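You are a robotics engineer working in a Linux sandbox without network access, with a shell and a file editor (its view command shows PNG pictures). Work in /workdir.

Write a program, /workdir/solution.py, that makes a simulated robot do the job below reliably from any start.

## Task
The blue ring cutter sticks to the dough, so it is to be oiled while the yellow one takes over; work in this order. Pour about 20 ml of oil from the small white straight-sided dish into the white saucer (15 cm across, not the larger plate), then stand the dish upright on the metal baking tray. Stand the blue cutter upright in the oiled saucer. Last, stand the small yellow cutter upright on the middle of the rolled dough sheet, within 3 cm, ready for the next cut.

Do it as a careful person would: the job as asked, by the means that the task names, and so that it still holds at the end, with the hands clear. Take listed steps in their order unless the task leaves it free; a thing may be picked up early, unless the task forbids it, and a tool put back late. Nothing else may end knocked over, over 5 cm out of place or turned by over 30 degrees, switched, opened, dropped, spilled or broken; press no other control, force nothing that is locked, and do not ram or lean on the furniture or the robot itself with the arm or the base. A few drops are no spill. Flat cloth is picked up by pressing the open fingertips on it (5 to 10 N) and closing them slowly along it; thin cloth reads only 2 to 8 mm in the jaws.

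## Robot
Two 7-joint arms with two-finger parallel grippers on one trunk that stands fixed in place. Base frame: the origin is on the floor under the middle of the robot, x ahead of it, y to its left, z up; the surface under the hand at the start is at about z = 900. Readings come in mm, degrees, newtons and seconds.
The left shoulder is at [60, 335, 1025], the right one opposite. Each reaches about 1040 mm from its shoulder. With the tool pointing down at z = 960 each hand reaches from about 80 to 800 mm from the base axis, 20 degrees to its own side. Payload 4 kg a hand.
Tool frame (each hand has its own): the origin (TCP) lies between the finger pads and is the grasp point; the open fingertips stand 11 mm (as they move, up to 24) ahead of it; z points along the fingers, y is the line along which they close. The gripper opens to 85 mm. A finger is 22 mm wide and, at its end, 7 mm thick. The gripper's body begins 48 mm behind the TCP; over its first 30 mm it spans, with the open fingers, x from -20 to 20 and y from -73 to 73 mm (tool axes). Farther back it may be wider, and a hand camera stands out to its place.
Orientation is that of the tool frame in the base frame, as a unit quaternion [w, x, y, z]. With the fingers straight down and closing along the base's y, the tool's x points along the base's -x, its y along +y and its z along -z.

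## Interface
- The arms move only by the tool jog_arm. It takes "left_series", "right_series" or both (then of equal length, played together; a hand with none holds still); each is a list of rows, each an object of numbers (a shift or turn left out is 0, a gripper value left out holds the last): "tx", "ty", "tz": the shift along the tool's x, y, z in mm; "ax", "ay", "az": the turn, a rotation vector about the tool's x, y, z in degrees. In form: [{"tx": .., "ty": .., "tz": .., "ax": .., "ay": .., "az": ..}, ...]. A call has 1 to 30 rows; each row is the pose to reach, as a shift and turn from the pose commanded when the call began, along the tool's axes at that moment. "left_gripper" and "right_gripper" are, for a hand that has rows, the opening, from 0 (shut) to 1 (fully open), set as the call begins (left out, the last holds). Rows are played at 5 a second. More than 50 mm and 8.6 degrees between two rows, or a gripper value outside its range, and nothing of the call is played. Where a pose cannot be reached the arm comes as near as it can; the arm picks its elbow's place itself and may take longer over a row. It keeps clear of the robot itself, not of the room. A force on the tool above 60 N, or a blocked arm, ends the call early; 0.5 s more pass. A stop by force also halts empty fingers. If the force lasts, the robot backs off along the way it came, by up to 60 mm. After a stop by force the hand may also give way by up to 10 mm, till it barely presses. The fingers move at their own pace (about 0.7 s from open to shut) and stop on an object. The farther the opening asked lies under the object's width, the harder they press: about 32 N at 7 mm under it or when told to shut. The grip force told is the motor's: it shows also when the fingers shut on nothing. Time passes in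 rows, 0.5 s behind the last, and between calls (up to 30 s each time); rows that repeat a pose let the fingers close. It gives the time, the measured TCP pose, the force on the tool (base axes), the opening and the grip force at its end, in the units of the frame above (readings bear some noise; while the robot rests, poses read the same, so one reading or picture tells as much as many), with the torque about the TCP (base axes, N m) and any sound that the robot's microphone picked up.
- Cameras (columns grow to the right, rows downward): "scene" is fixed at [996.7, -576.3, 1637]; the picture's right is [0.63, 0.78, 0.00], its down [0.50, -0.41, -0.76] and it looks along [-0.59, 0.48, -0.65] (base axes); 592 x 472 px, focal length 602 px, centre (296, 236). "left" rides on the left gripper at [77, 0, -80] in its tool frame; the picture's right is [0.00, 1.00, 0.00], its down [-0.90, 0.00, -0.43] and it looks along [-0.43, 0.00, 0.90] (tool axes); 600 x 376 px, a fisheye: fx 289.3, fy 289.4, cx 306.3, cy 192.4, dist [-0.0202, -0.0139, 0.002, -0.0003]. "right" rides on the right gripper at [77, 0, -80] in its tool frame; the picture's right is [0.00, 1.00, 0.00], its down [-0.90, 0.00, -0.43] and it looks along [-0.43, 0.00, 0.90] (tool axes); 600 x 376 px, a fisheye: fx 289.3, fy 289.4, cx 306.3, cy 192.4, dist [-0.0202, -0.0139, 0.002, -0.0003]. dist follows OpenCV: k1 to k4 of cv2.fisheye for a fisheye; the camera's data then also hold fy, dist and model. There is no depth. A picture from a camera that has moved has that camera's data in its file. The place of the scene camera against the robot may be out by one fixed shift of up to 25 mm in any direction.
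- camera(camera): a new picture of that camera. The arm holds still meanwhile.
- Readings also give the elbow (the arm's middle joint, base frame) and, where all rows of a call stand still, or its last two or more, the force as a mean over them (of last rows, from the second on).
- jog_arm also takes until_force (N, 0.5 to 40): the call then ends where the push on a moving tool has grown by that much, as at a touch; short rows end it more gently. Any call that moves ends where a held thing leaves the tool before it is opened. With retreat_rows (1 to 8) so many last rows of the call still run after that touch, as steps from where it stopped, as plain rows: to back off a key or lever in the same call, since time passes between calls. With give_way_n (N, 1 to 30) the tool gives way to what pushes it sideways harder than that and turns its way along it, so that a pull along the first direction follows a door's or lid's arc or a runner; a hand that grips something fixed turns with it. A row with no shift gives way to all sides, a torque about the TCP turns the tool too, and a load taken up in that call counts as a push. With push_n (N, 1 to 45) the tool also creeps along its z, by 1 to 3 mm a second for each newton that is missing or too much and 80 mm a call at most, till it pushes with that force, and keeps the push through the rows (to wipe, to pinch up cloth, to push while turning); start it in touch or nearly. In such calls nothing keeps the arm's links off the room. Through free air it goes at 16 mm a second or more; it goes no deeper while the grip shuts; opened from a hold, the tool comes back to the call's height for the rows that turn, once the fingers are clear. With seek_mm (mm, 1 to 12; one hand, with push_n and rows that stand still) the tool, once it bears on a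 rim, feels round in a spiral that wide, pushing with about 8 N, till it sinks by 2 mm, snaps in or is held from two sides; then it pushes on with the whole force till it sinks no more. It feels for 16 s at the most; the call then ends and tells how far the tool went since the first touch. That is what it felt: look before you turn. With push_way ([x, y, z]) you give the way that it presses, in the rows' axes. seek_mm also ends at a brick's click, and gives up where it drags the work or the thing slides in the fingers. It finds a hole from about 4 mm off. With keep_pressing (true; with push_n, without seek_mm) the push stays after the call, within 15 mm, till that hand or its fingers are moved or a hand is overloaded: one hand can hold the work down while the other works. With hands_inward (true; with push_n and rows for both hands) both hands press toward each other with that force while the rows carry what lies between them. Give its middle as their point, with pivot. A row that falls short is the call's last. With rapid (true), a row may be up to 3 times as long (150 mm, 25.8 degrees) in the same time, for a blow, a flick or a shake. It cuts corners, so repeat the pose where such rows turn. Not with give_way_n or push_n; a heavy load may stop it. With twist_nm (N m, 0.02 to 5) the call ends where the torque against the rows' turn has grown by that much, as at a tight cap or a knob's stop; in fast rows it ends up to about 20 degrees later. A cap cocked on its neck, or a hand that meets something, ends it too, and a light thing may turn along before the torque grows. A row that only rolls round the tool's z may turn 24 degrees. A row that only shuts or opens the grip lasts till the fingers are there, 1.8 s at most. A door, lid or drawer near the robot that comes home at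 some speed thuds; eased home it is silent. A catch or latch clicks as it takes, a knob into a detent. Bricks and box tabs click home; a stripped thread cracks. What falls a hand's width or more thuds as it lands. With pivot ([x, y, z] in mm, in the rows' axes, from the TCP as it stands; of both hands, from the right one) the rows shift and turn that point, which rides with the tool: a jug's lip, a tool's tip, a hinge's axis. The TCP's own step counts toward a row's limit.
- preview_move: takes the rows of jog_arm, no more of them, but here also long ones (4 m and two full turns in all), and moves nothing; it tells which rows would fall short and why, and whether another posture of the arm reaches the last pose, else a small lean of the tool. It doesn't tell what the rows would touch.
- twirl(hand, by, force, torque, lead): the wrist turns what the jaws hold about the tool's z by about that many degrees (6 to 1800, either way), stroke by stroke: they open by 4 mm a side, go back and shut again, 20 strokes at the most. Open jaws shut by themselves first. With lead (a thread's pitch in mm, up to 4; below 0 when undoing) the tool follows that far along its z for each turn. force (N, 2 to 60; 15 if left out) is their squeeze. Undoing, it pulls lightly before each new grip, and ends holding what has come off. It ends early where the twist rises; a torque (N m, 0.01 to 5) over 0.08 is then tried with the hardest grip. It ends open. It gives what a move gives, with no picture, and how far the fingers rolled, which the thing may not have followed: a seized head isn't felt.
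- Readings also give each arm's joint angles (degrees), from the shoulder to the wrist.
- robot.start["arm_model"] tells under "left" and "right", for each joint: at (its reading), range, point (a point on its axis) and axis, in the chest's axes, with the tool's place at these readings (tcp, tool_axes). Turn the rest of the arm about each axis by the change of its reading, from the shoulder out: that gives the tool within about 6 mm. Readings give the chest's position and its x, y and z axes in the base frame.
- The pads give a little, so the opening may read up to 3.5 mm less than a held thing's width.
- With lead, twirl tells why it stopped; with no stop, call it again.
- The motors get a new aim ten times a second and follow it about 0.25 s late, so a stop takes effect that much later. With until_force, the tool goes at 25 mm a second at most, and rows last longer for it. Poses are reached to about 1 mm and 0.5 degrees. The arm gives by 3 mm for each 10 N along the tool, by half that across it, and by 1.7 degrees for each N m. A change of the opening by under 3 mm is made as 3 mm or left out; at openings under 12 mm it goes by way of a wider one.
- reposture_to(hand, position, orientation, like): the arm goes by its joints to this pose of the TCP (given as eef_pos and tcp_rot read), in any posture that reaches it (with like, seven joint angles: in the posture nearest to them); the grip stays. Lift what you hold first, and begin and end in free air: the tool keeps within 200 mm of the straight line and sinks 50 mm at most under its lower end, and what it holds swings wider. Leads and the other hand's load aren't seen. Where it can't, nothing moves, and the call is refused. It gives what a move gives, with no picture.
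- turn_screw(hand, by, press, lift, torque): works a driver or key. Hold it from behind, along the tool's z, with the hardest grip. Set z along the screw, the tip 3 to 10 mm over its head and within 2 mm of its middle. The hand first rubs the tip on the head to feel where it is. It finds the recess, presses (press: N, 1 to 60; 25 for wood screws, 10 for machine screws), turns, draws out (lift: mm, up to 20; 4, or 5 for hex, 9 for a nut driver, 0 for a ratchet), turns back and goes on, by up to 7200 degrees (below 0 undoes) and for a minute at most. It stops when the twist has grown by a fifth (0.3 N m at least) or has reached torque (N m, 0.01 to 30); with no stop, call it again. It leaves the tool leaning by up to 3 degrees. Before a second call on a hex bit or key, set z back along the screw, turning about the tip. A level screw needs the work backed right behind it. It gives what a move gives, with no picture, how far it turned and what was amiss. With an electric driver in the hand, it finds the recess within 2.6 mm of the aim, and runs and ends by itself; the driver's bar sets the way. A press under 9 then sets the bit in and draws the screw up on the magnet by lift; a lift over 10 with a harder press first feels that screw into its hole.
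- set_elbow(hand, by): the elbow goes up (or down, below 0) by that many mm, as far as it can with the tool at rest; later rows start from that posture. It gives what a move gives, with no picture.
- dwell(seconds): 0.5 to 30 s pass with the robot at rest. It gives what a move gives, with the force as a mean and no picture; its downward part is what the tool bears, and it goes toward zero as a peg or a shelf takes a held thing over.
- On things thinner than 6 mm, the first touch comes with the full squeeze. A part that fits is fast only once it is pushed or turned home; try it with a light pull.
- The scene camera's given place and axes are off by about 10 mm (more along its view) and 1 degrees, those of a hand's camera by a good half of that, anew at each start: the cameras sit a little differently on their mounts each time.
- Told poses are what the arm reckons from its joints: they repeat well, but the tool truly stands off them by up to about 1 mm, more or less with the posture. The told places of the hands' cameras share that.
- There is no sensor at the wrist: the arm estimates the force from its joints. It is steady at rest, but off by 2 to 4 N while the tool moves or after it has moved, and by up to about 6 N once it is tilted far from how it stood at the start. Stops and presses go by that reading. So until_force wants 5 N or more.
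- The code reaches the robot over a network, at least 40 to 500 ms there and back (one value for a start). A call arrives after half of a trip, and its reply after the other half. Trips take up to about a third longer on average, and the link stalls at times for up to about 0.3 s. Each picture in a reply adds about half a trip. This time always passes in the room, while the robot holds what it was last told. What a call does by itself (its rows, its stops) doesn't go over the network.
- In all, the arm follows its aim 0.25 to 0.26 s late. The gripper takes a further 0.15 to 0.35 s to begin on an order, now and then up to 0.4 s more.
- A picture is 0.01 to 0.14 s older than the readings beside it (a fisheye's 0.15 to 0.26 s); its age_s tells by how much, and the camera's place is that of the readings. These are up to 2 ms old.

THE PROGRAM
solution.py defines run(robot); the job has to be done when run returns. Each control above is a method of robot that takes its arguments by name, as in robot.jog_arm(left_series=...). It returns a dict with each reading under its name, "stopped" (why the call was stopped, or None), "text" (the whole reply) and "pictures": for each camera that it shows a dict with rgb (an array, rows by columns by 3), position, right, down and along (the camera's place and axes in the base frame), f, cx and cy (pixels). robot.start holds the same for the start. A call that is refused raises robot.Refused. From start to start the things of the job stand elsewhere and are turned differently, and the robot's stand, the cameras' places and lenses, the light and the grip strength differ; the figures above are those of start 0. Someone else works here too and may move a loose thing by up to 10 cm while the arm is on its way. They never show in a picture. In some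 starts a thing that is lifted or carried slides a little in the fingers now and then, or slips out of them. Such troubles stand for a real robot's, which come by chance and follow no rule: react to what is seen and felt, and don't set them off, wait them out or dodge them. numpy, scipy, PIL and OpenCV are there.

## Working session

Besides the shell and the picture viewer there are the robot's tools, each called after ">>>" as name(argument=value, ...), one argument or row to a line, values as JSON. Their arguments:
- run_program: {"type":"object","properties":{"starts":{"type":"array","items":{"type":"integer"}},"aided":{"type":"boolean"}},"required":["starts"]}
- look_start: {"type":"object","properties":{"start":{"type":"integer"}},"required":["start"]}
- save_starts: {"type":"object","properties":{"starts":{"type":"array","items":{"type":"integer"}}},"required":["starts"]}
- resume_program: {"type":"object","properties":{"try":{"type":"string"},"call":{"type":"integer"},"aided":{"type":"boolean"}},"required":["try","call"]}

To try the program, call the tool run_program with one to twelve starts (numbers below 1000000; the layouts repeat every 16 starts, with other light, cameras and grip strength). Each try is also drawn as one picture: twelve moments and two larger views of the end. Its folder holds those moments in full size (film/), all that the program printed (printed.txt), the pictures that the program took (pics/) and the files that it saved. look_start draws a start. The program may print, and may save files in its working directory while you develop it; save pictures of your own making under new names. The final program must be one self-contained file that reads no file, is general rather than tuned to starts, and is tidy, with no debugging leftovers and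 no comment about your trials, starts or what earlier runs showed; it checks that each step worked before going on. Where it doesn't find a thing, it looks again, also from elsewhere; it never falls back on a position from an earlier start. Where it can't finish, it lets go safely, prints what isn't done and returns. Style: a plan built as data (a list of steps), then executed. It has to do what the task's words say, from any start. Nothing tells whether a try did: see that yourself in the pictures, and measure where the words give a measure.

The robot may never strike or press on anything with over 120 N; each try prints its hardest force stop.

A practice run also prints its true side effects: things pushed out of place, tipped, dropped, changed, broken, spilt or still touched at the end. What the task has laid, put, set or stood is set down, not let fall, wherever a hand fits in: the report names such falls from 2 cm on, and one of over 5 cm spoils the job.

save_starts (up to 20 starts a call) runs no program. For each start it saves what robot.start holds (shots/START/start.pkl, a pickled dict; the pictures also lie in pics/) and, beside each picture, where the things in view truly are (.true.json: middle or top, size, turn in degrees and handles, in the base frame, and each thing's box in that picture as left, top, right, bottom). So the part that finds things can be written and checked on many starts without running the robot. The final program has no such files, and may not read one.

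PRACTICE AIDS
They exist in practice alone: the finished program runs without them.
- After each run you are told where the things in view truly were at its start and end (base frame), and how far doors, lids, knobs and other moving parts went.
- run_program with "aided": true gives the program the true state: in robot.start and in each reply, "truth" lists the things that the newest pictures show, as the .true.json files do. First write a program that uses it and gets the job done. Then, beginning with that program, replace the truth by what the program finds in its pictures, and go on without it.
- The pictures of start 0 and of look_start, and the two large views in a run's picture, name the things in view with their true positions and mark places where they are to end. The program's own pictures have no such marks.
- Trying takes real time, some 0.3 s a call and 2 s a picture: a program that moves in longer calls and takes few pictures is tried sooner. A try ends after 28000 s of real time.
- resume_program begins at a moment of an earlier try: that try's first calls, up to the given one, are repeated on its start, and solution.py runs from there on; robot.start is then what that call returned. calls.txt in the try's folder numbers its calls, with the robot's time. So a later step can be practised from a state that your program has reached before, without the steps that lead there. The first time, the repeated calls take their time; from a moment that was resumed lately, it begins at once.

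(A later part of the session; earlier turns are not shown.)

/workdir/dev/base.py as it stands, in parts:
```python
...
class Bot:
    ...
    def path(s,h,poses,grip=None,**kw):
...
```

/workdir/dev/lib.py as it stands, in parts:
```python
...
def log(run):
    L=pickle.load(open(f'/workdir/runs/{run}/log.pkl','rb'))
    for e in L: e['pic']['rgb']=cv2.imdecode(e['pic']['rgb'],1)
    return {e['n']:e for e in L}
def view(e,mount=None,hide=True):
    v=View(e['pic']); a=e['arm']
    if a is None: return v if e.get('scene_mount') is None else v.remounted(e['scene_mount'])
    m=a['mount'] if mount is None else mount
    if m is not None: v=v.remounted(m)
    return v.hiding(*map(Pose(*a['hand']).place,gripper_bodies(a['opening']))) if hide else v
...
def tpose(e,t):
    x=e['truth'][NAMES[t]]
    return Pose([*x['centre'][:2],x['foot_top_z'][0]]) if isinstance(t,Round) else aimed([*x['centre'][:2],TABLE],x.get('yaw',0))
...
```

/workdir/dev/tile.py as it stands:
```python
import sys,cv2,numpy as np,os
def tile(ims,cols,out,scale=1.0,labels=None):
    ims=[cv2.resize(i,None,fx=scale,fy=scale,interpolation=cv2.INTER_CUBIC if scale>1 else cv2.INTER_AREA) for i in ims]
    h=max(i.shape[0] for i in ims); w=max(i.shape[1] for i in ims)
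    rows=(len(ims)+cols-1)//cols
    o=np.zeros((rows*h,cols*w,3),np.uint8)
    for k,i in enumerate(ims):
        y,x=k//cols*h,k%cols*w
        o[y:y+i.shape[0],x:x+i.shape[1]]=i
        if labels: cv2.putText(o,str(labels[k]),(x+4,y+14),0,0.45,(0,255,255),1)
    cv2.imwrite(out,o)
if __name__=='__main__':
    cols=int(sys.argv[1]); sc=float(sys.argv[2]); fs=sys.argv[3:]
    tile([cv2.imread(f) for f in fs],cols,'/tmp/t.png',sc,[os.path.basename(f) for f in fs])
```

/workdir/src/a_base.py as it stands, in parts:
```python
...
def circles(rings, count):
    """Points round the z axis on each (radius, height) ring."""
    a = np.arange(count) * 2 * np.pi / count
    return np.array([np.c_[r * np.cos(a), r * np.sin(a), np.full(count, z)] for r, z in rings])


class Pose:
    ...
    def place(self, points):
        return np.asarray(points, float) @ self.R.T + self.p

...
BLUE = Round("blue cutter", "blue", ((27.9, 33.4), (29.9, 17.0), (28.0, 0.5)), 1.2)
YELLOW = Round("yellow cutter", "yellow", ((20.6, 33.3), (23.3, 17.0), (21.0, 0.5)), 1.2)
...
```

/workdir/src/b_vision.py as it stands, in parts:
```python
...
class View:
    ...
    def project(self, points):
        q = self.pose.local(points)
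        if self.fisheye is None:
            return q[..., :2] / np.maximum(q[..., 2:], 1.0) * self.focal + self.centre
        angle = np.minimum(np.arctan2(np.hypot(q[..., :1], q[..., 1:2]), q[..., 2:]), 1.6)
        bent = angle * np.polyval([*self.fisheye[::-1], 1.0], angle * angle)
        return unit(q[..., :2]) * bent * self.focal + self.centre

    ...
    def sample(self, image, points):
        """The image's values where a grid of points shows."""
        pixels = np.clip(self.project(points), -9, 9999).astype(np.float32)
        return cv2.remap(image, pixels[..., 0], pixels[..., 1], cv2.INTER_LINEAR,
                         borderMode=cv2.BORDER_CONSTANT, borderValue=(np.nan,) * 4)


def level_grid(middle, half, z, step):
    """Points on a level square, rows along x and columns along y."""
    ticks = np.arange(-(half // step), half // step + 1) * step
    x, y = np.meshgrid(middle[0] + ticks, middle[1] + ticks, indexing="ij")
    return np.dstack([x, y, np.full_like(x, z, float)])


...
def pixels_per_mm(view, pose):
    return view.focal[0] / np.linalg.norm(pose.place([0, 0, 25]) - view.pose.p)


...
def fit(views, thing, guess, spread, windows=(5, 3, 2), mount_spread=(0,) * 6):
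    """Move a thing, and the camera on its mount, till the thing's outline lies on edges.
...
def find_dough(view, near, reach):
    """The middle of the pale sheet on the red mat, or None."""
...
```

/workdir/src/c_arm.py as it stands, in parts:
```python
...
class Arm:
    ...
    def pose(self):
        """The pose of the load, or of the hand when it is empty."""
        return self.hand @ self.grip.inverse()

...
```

```bash
cd /workdir; grep -h real runs/014*/debug.txt; for s in 7 10 1 8; do echo == $s; grep "gauge\|pool\|poured at\|preview" runs/014_start$s/debug.txt | awk '{$1="";$2="";printf "%s;",$0}'; echo; done; sed -n '/PRINT the oil dish stands/,$p' runs/014_start10/debug.txt | cut -c1-170; echo;  sed -n '/PRINT the oil dish stands/,$p' runs/014_start7/debug.txt | head -32| cut -c1-170
```

```text
 507.3 p97 real 1075 s
 325.5 p65 real 892 s
 519.8 p116 real 1114 s
 251.7 p49 real 712 s
== 7
  gauge tilt 22.0 32.5 kept 118.8;  gauge tilt 29.2 32.9 kept 87.1;  gauge tilt 35.9 33.7 kept 62.7;  gauge tilt 42.8 33.7 kept 44.5;  poured at 59.4;  pool 18.1 r 43.03;  pool 18.1 r 43.03;  poured at 60.9;  pool 20.1 r 44.05;  pool 20.1 r 44.07;
== 10
  gauge tilt 21.8 31.3 kept 119.4;  gauge tilt 28.7 30.0 kept 89.1;  gauge tilt 36.0 30.2 kept 62.3;  gauge tilt 42.5 29.7 kept 45.2;  poured at 62.2;  pool 19.1 r 43.57;  pool 19.2 r 43.58;
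== 1
  gauge tilt 21.8 34.1 kept 119.3;  gauge tilt 28.8 31.0 kept 88.5;  gauge tilt 36.4 33.7 kept 61.1;  gauge tilt 42.5 31.8 kept 45.1;  poured at 59.3;  pool 16.8 r 42.38;  pool 16.8 r 42.40;  poured at 63.1;  pool 20.7 r 44.35;  pool 20.7 r 44.34;
== 8
  gauge tilt 21.7 35.0 kept 119.8;  gauge tilt 29.2 33.2 kept 87.1;  gauge tilt 35.8 35.3 kept 62.7;  gauge tilt 42.2 32.6 kept 45.8;  poured at 58.3;  pool 18.4 r 43.18;  pool 18.4 r 43.20;  poured at 60.0;  pool 20.2 r 44.11;  pool 20.2 r 44.09;
 121.3 p22 PRINT the oil dish stands 56 mm from the baking tray's middle, tilted by 2 degrees
 121.3 p23 choose blue cutter right lean -15 yaw-b 100
 126.5 p24 find blue cutter hand [651. -81. 908.] sup 1.00 seen 1.01 err [-0.9  1.4  0.4] tilt 0.4/0
 132.6 p25 find blue cutter hand [651. -80. 908.] sup 1.00 seen 1.00 err [-1.2  2.5 -0.2] tilt 0.7/0
 135.3 p25 fingers 0 -> 60.4 z 936.9 q [ 20.  53. -26.  50.  36.  83.  80.]
 135.3 p26 inhand blue cutter sup 1.00 seen 0.77 d [ 1.1 -1.2  1. ] [-1.3 -0.8] err [-1.7  2.4 -0. ] tilt 1.6/2
 138.1 p27 inhand blue cutter sup 1.00 seen 0.77 d [ 1.1 -1.5  1. ] [-1.6 -0. ] err [-2.2  3.3 -0. ] tilt 1.6/2
 144.4 p27 carried to [ 331. -271.  940.] yaw-b 10 ease 25 q [  5.  13. -12. 109.   5.  73.   4.]
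 144.4 p28 inhand blue cutter sup 1.00 seen 0.76 d [-1.2 -0.8  5.4] [-0.   2.6] err [1.9 1.1 0. ] tilt 3.0/3
 144.4 p28 find saucer hand [ 329. -272.  900.] sup 1.00 seen 0.66 err [-0.6 -0.5  0.1] tilt 0.6/0
 147.1 p29 inhand blue cutter sup 1.00 seen 0.77 d [0.1 0.  0.4] [0.5 0.3] err [3.  0.9 0.3] tilt 0.5/1
 151.9 p29    stop: stopped in row 8 (right hand): the force on the tool changed by as much as was asked; the commanded pose now l [[1.6, -0.8, 1.4]]
 154.4 p29 fingers 83 -> 83.6 z 929.5 q [  5.  15. -12. 116.   5.  63.   3.]
 161.0 p30 find saucer hand [ 329. -272.  901.] sup 1.00 seen 1.00 err [-1.   0.5  0.5] tilt 1.4/0
 161.0 p30 find blue cutter hand NONE
 163.0 p31 find blue cutter hand NONE
 171.2 p33 find blue cutter hand [ 326. -272.  907.] sup 1.00 seen 1.02 err [-1.5 -1.2  1. ] tilt 1.3/0
 171.2 p33 SEARCHED blue cutter
 173.4 p34 find blue cutter hand NONE
 181.5 p36 find blue cutter hand NONE
 183.5 p37 find blue cutter hand [ 327. -272.  910.] sup 1.00 seen 1.08 err [-1.  -0.8  4.1] tilt 0.5/0
 183.5 p37 SEARCHED blue cutter
 185.8 p38 find blue cutter hand NONE
 193.9 p40 find blue cutter hand [ 327. -272.  906.] sup 1.00 seen 1.02 err [-1.1 -1.2  0.3] tilt 1.3/0
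 193.9 p40 SEARCHED blue cutter
 193.9 p40 PRINT the blue cutter cannot be seen clearly
 193.9 p41 choose blue cutter left lean 10 yaw-b 10
 204.3 p42 find saucer hand [ 326. -275.  909.] sup 1.00 seen 1.00 err [-3.9 -3.2  8.8] tilt 0.0/0
 221.8 p46 calib sup 1.00 [-5.24 -4.03  8.48 -0.61  0.02 -0.38] err [ 1.  -1.5 -0. ] tilt 0.0/0
 226.9 p47 find blue cutter hand [ 331. -274.  908.] sup 1.00 seen 1.00 err [ 2.8 -3.2  2.1] tilt 0.6/0
 232.9 p48 find blue cutter hand [ 331. -274.  906.] sup 1.00 seen 1.02 err [ 3.  -3.  -0.5] tilt 0.4/0
 235.6 p48 fingers 0 -> 60.0 z 935.8 q [ 65.  46.  -4.  58.   5.  66. -13.]
 235.6 p49 inhand blue cutter sup 1.00 seen 0.70 d [ 0.4  0.8 -0.1] [ 0.2 -2.2] err [ 3.4 -2.7  0.4] tilt 2.2/0
 238.4 p50 inhand blue cutter sup 1.00 seen 0.72 d [1.2 0.8 0.3] [-0.  -2.1] err [ 3.6 -3.3  0.2] tilt 2.1/0
 240.3 p50 carried to [ 331. -273.  940.] yaw-b 10 ease 28 q [ 65.  45.  -4.  54.   5.  71. -13.]
 240.3 p51 inhand blue cutter sup 1.00 seen 0.72 d [1.1 0.6 0.3] [-0.1 -2. ] err [ 3.3 -2.8  0.2] tilt 2.0/0
 240.3 p51 find saucer hand [ 331. -274.  899.] sup 1.00 seen 0.58 err [ 1.6 -2.  -0.8] tilt 1.1/0
 242.8 p52 inhand blue cutter sup 1.00 seen 0.71 d [1.3 1.1 0.1] [-0.4 -1.7] err [ 3.4 -3.7  0.1] tilt 1.7/0
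 247.9 p52    stop: stopped in row 10 (left hand): the force on the tool changed by as much as was asked; the commanded pose now l [[-0.4, 0.1, 1.9]]
 250.3 p52 fingers 83 -> 82.8 z 935.9 q [ 65.  46.  -4.  58.   5.  66. -13.]
 254.6 p53 find saucer hand [ 331. -274.  900.] sup 0.99 seen 1.00 err [ 0.2 -2.   0.1] tilt 2.3/0
 254.6 p53 find blue cutter hand [ 330. -272.  907.] sup 1.00 seen 1.00 err [ 1.2 -1.   0.8] tilt 0.0/0
 254.6 p53 PRINT the blue cutter stands 2 mm from the saucer's middle, tilted by 0 degrees
 265.2 p54 find dough sheet hand [ 729. -121.  900.] sup 0.98 seen 1.00 err [-9.7 -5.3]
 265.2 p55 choose yellow cutter right lean -15 yaw-b 30
 269.0 p56 find yellow cutter hand [ 467. -284.  902.] sup 1.00 seen 1.01 err [1.7 1.6 2.3] tilt 0.6/0
 275.5 p57 find yellow cutter hand NONE
 275.5 p57 PRINT the yellow cutter is not between the fingers
 281.1 p58 find dough sheet hand [ 729. -122.  900.] sup 0.99 seen 1.00 err [-9.6 -5.6]
 281.1 p59 choose yellow cutter right lean -15 yaw-b 0
 285.4 p60 find yellow cutter hand [ 442. -343.  903.] sup 1.00 seen 1.00 err [2.4 0.4 2.9] tilt 0.6/0
 291.7 p61 find yellow cutter hand [ 441. -344.  901.] sup 1.00 seen 1.01 err [ 2.7 -0.4  0.8] tilt 0.8/0
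 294.2 p61 fingers 0 -> 46.4 z 930.1 q [11. 28. 20. 95. -8. 73. 10.]
 294.2 p62 inhand yellow cutter sup 1.00 seen 0.77 d [1.  0.1 1.7] [ 0.3 -0.2] err [ 3.5 -1.5  1.6] tilt 0.4/0
 297.2 p63 inhand yellow cutter sup 1.00 seen 0.77 d [1.1 0.2 1.6] [ 0.1 -1.6] err [ 3.1 -0.5  1.3] tilt 1.6/0
 306.4 p63 carried to [ 729. -122.  940.] yaw-b -150 ease 30 q [  28.   53.   44.   46.  -44.   80. -130.]
 306.4 p64 inhand yellow cutter sup 1.00 seen 0.75 d [ 1.3 -1.6  0.6] [-0.1  0.4] err [-4.  -1.9  0.7] tilt 0.2/0
 308.7 p65 inhand yellow cutter sup 1.00 seen 0.77 d [ 1.2 -1.7  0.2] [-0.5 -0.8] err [-3.4 -2.5  0.7] tilt 1.0/0
 316.0 p65 fingers 70 -> 69.9 z 938.5 q [  29.   54.   42.   50.  -45.   76. -128.]
 322.6 p65 PRINT the right arm did not arrive: out of reach
 325.5 p65 PRINT the right arm did not arrive: out of reach
 325.5 p65 real 892 s

 160.8 p24 PRINT the oil dish stands 41 mm from the baking tray's middle, tilted by 1 degrees
 160.8 p25 choose blue cutter right lean -0 yaw-b 60
 166.9 p26 find blue cutter hand [ 654. -128.  909.] sup 1.00 seen 1.00 err [1.8 4.2 1.1] tilt 0.4/0
 173.5 p27 find blue cutter hand [ 654. -128.  908.] sup 1.00 seen 1.00 err [1.9 4.6 0. ] tilt 0.7/0
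 176.7 p27 fingers 0 -> 60.5 z 937.0 q [ 10.  51. -23.  51.  18.  81.  51.]
 176.7 p28 inhand blue cutter sup 1.00 seen 0.72 d [ 0.5 -0.6  2. ] [0.7 0.2] err [ 1.6  4.7 -0. ] tilt 0.7/4
 180.0 p29 inhand blue cutter sup 0.97 seen 0.72 d [ 0.  -0.5  2.2] [0.6 0.6] err [1.1 4.9 0. ] tilt 0.9/4
 184.3 p29 carried to [ 459. -140.  940.] yaw-b 50 ease 42 q [  7.  24. -26.  93.  12.  66.  40.]
 184.3 p30 inhand blue cutter sup 1.00 seen 0.71 d [ 0.8 -0.3  2.3] [ 0.6 -0.3] err [1.8 5.2 0.2] tilt 0.9/4
 184.3 p30 find saucer hand [ 458. -140.  900.] sup 1.00 seen 0.61 err [ 1.2  1.9 -0.4] tilt 1.2/0
 187.3 p31 inhand blue cutter sup 1.00 seen 0.72 d [ 1.  -0.6  2.6] [ 0.5 -0.5] err [1.6 5.2 1.1] tilt 0.8/4
 193.4 p31    stop: stopped in row 10 (right hand): the force on the tool changed by as much as was asked; the commanded pose now  [[-0.7, -1.0, 0.9]]
 195.9 p31 fingers 83 -> 83.2 z 934.4 q [  9.  26. -25.  97.  14.  59.  37.]
 200.9 p32 find saucer hand [ 457. -140.  900.] sup 1.00 seen 1.00 err [ 0.   2.7 -0.2] tilt 2.5/0
 200.9 p32 find blue cutter hand NONE
 203.3 p33 find blue cutter hand NONE
 213.1 p35 find blue cutter hand NONE
 215.5 p36 find blue cutter hand NONE
 218.2 p37 find blue cutter hand [ 456. -142.  907.] sup 1.00 seen 1.00 err [-0.7  2.   1.2] tilt 0.3/0
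 218.2 p37 SEARCHED blue cutter
 221.0 p38 find blue cutter hand NONE
 230.8 p40 find blue cutter hand NONE
 233.2 p41 find blue cutter hand NONE
 235.9 p42 find blue cutter hand [ 456. -142.  908.] sup 1.00 seen 1.00 err [-0.7  2.3  1.6] tilt 0.2/0
 235.9 p42 SEARCHED blue cutter
 238.7 p43 find blue cutter hand NONE
 248.4 p45 find blue cutter hand NONE
 250.9 p46 find blue cutter hand NONE
 253.5 p47 find blue cutter hand [ 456. -142.  908.] sup 1.00 seen 1.01 err [-0.8  2.1  1.8] tilt 0.1/0
 253.5 p47 SEARCHED blue cutter
 253.5 p47 PRINT the blue cutter cannot be seen clearly
 253.5 p48 choose blue cutter right lean -0 yaw-b 70
```

View /workdir/runs/014_start8/film.png

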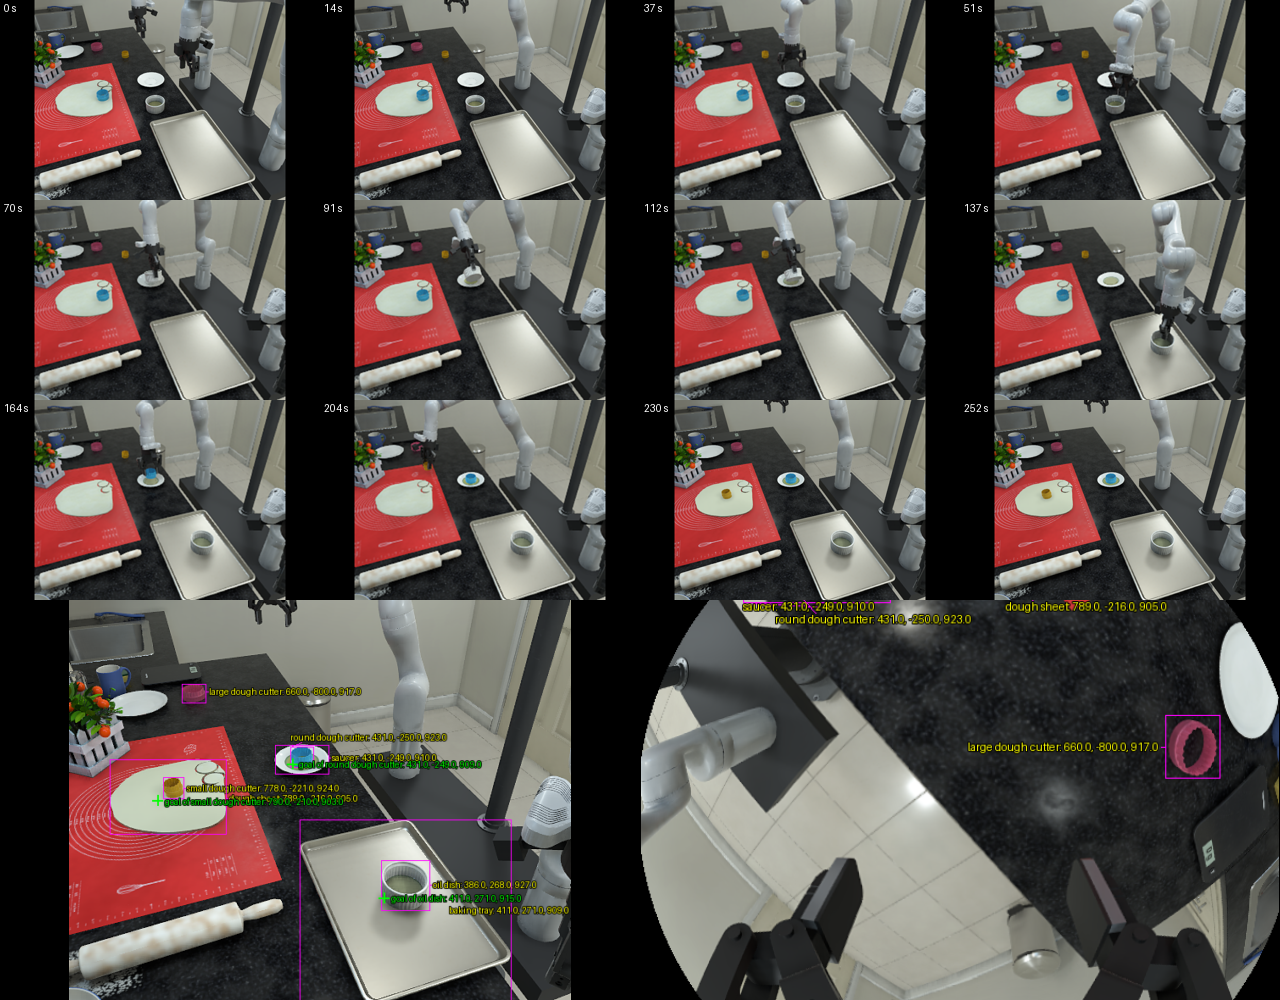

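```bash
cd /workdir; cat > /tmp/a.py <<'E'
import sys,time; sys.path.insert(0,'/workdir/dev')
from lib import *
ims=[];lab=[]
for run in ('014_start10','014_start8'):
    L=log(run)
    for n,e in L.items():
        if e['stack'][-2:]==['inspect','face'] and ('stand' in e['stack'] or n==max(k for k in L if L[k]['arm'])):
            if 'dough sheet' not in e['truth']: continue
            v=view(e); c=np.array(e['truth']['dough sheet']['centre']); g=level_grid(c,200,908,0.8)
            im=np.nan_to_num(v.sample(v.rgb,g))[...,::-1].astype(np.uint8).copy()
            f=find_dough(v,c,130)
            def px(p): return (int(250+(p[1]-c[1])/.8),int(250+(p[0]-c[0])/.8))
            cv2.drawMarker(im,px(c+[1,6,0]),(0,160,0),0,12,2)
            if f: cv2.drawMarker(im,px(f.pose.p),(255,0,0),1,12,2)
            ims.append(im); lab.append(f'{run} {n}')
ims=ims[:1]+ims[-2:]; lab=lab[:1]+lab[-2:]
for run,n in (('014_start10',30),('014_start7',32),('014_start8',None)):
    L=log(run); n=n or max(k for k in L if L[k]['arm'] and L[k]['arm']['load']=='blue cutter'); ims.append(L[n]['pic']['rgb'][...,::-1]); lab.append(f'{run} {n}')
tile(ims,3,'/tmp/t.png',1,lab)
E
python3 /tmp/a.py; sed -n '/PRINT the blue cutter stands/,$p' runs/014_start8/debug.txt | cut -c1-170
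```

```text
 178.4 p32 PRINT the blue cutter stands 1 mm from the saucer's middle, tilted by 0 degrees
 182.1 p33 find dough sheet hand [ 781. -222.  900.] sup 0.94 seen 1.00 err [-8.2 -6.1]
 182.1 p34 choose yellow cutter right lean 20 yaw-b 60
 186.8 p35 find yellow cutter hand [ 498. -608.  902.] sup 1.00 seen 1.00 err [1.1 0.2 1.8] tilt 0.3/0
 193.2 p36 find yellow cutter hand [ 499. -607.  901.] sup 1.00 seen 1.02 err [2.  0.3 1.1] tilt 1.7/0
 196.3 p36 fingers 0 -> 46.0 z 930.2 q [-44.  30.   0.  92. -24.  54.  86.]
 196.3 p37 inhand yellow cutter sup 1.00 seen 0.62 d [ 1.8 -1.2  1.1] [-0.7 -3.6] err [2.2 0.8 1. ] tilt 3.7/0
 199.4 p38 inhand yellow cutter sup 1.00 seen 0.64 d [-0.6 -0.2 -0.1] [-0.4 -1. ] err [1.9 0.4 1. ] tilt 1.1/4
 208.4 p38 carried to [ 781. -222.  940.] yaw-b 0 ease 28 q [ 12.  51.  10.  43. -10.  70.   5.]
 208.4 p39 inhand yellow cutter sup 1.00 seen 0.62 d [-0.3  0.1 -0.6] [-0.1 -0.8] err [ 1.9 -0.6  0.3] tilt 0.8/4
 210.7 p40 inhand yellow cutter sup 1.00 seen 0.64 d [ 0.1 -0.3 -0.3] [-0.5 -0.4] err [ 2.  -0.2  0.2] tilt 0.7/4
 218.2 p40 fingers 70 -> 69.8 z 937.3 q [ 12.  52.  10.  47. -10.  66.   5.]
 223.0 p41 find dough sheet hand [ 781. -221.  900.] sup 0.93 seen 1.00 err [-8.  -5.3]
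 223.0 p41 find yellow cutter hand NONE
 225.4 p42 find yellow cutter hand NONE
 234.9 p44 find yellow cutter hand NONE
 236.9 p45 find yellow cutter hand NONE
 241.0 p46 find yellow cutter hand NONE
 244.3 p47 find yellow cutter hand [ 774. -219.  913.] sup 1.00 seen 1.00 err [-3.8  2.2  6.3] tilt 2.1/4
 244.3 p47 SEARCHED yellow cutter
 247.1 p48 find yellow cutter hand [ 779. -222.  911.] sup 1.00 seen 1.03 err [ 0.7 -1.3  3.7] tilt 0.5/4
 247.1 p48 PRINT the yellow cutter stands 3 mm from the dough sheet's middle, tilted by 0 degrees
 251.7 p49 real 712 s
```

View /tmp/t.png

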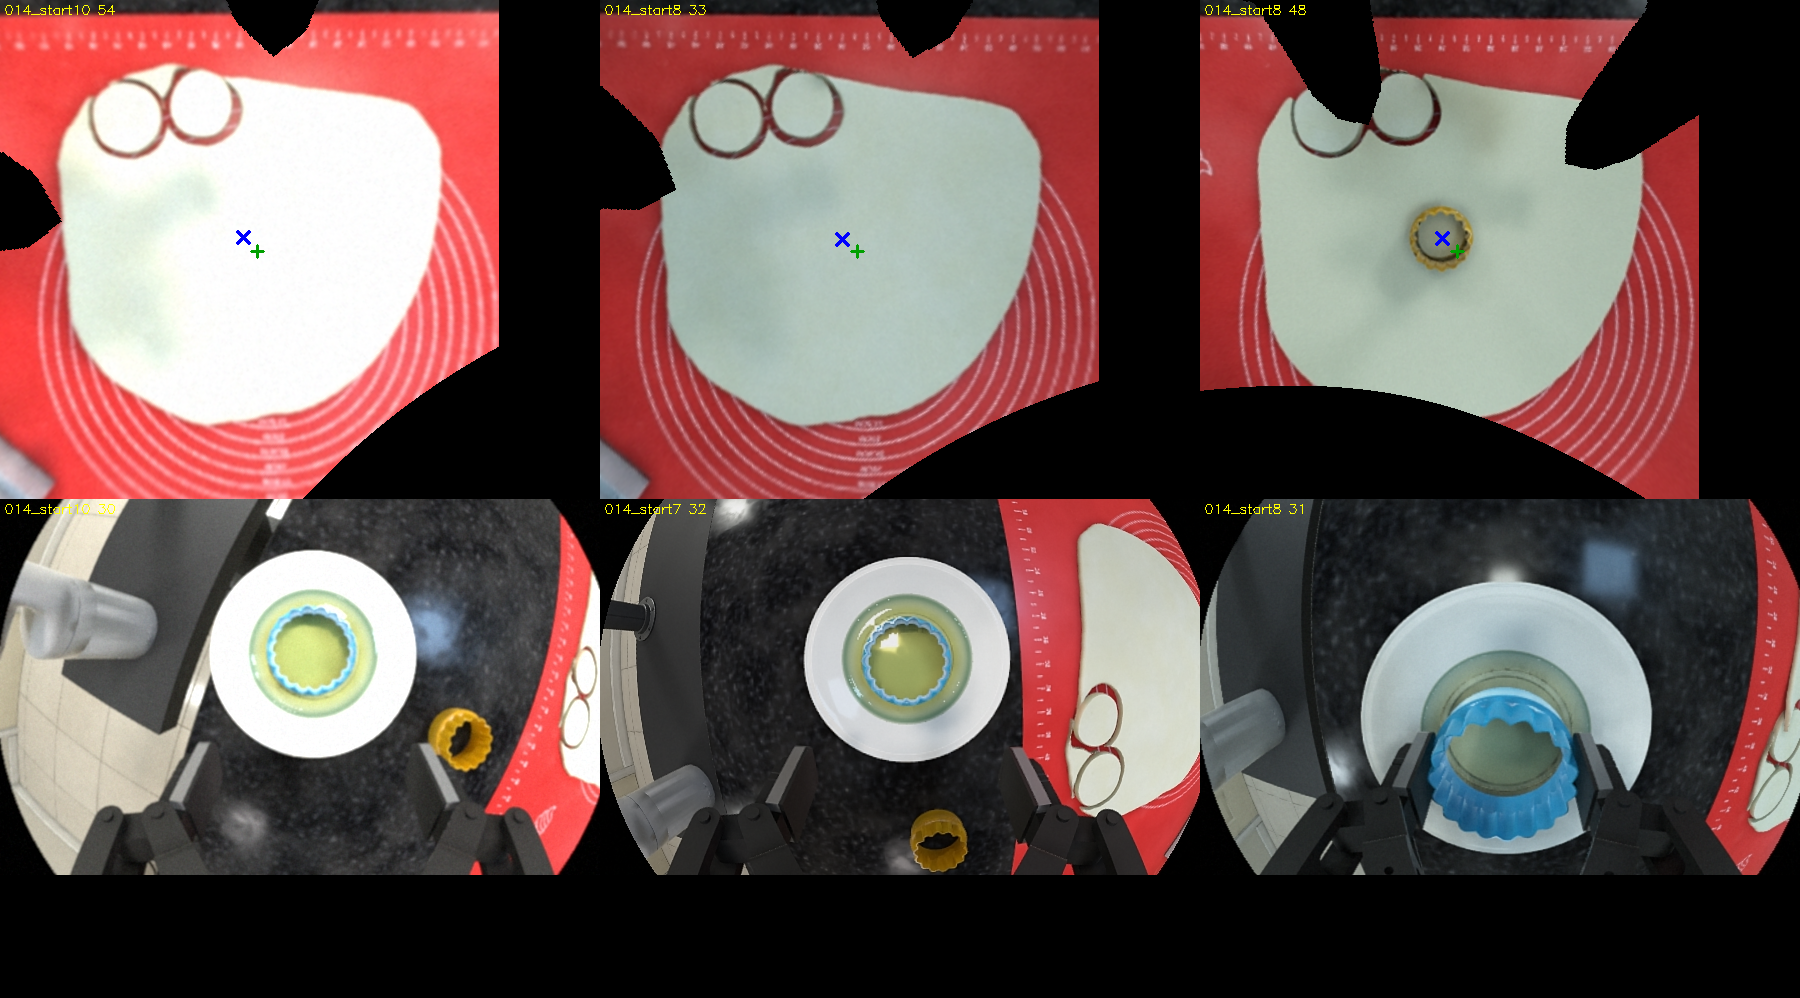

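```bash
cd /workdir; cat > /tmp/a.py <<'E'
import sys,time; sys.path.insert(0,'/workdir/dev')
from lib import *
ims=[];lab=[]
for run,n,th in (('014_start10',25,BLUE),('014_start10',48,BLUE),('014_start7',27,BLUE),('014_start8',36,YELLOW),('014_start10',61,YELLOW),('014_start10',62,YELLOW),('014_start8',35,YELLOW),('014_start7',26,BLUE)):
    e=log(run)[n]; v=view(e); t=tpose(e,th); f=fit([v],th,t,(4,4,1,0,0),(5,3,2)); t=f.pose
    c=v.project(t.place([0,0,17])); r=1.7*th.radius*pixels_per_mm(v,t); S=440/(2*r)
    M=np.array([[S,0,220-S*c[0]],[0,S,220-S*c[1]]]); im=cv2.warpAffine(e['pic']['rgb'][...,::-1].copy(),M,(440,440),flags=cv2.INTER_CUBIC)
    for ring,col in zip(th.outline,((0,0,255),(0,255,0),(255,0,255))):
        for q in v.project(t.place(circles([ring],60)[0])): cv2.circle(im,tuple((M@np.r_[q,1]).round().astype(int).tolist()),1,col,-1)
    ims.append(im); lab.append(f'{run} {n}')
tile(ims,4,'/tmp/t.png',1,lab)
E
python3 /tmp/a.py
```

```text
(no output)
```

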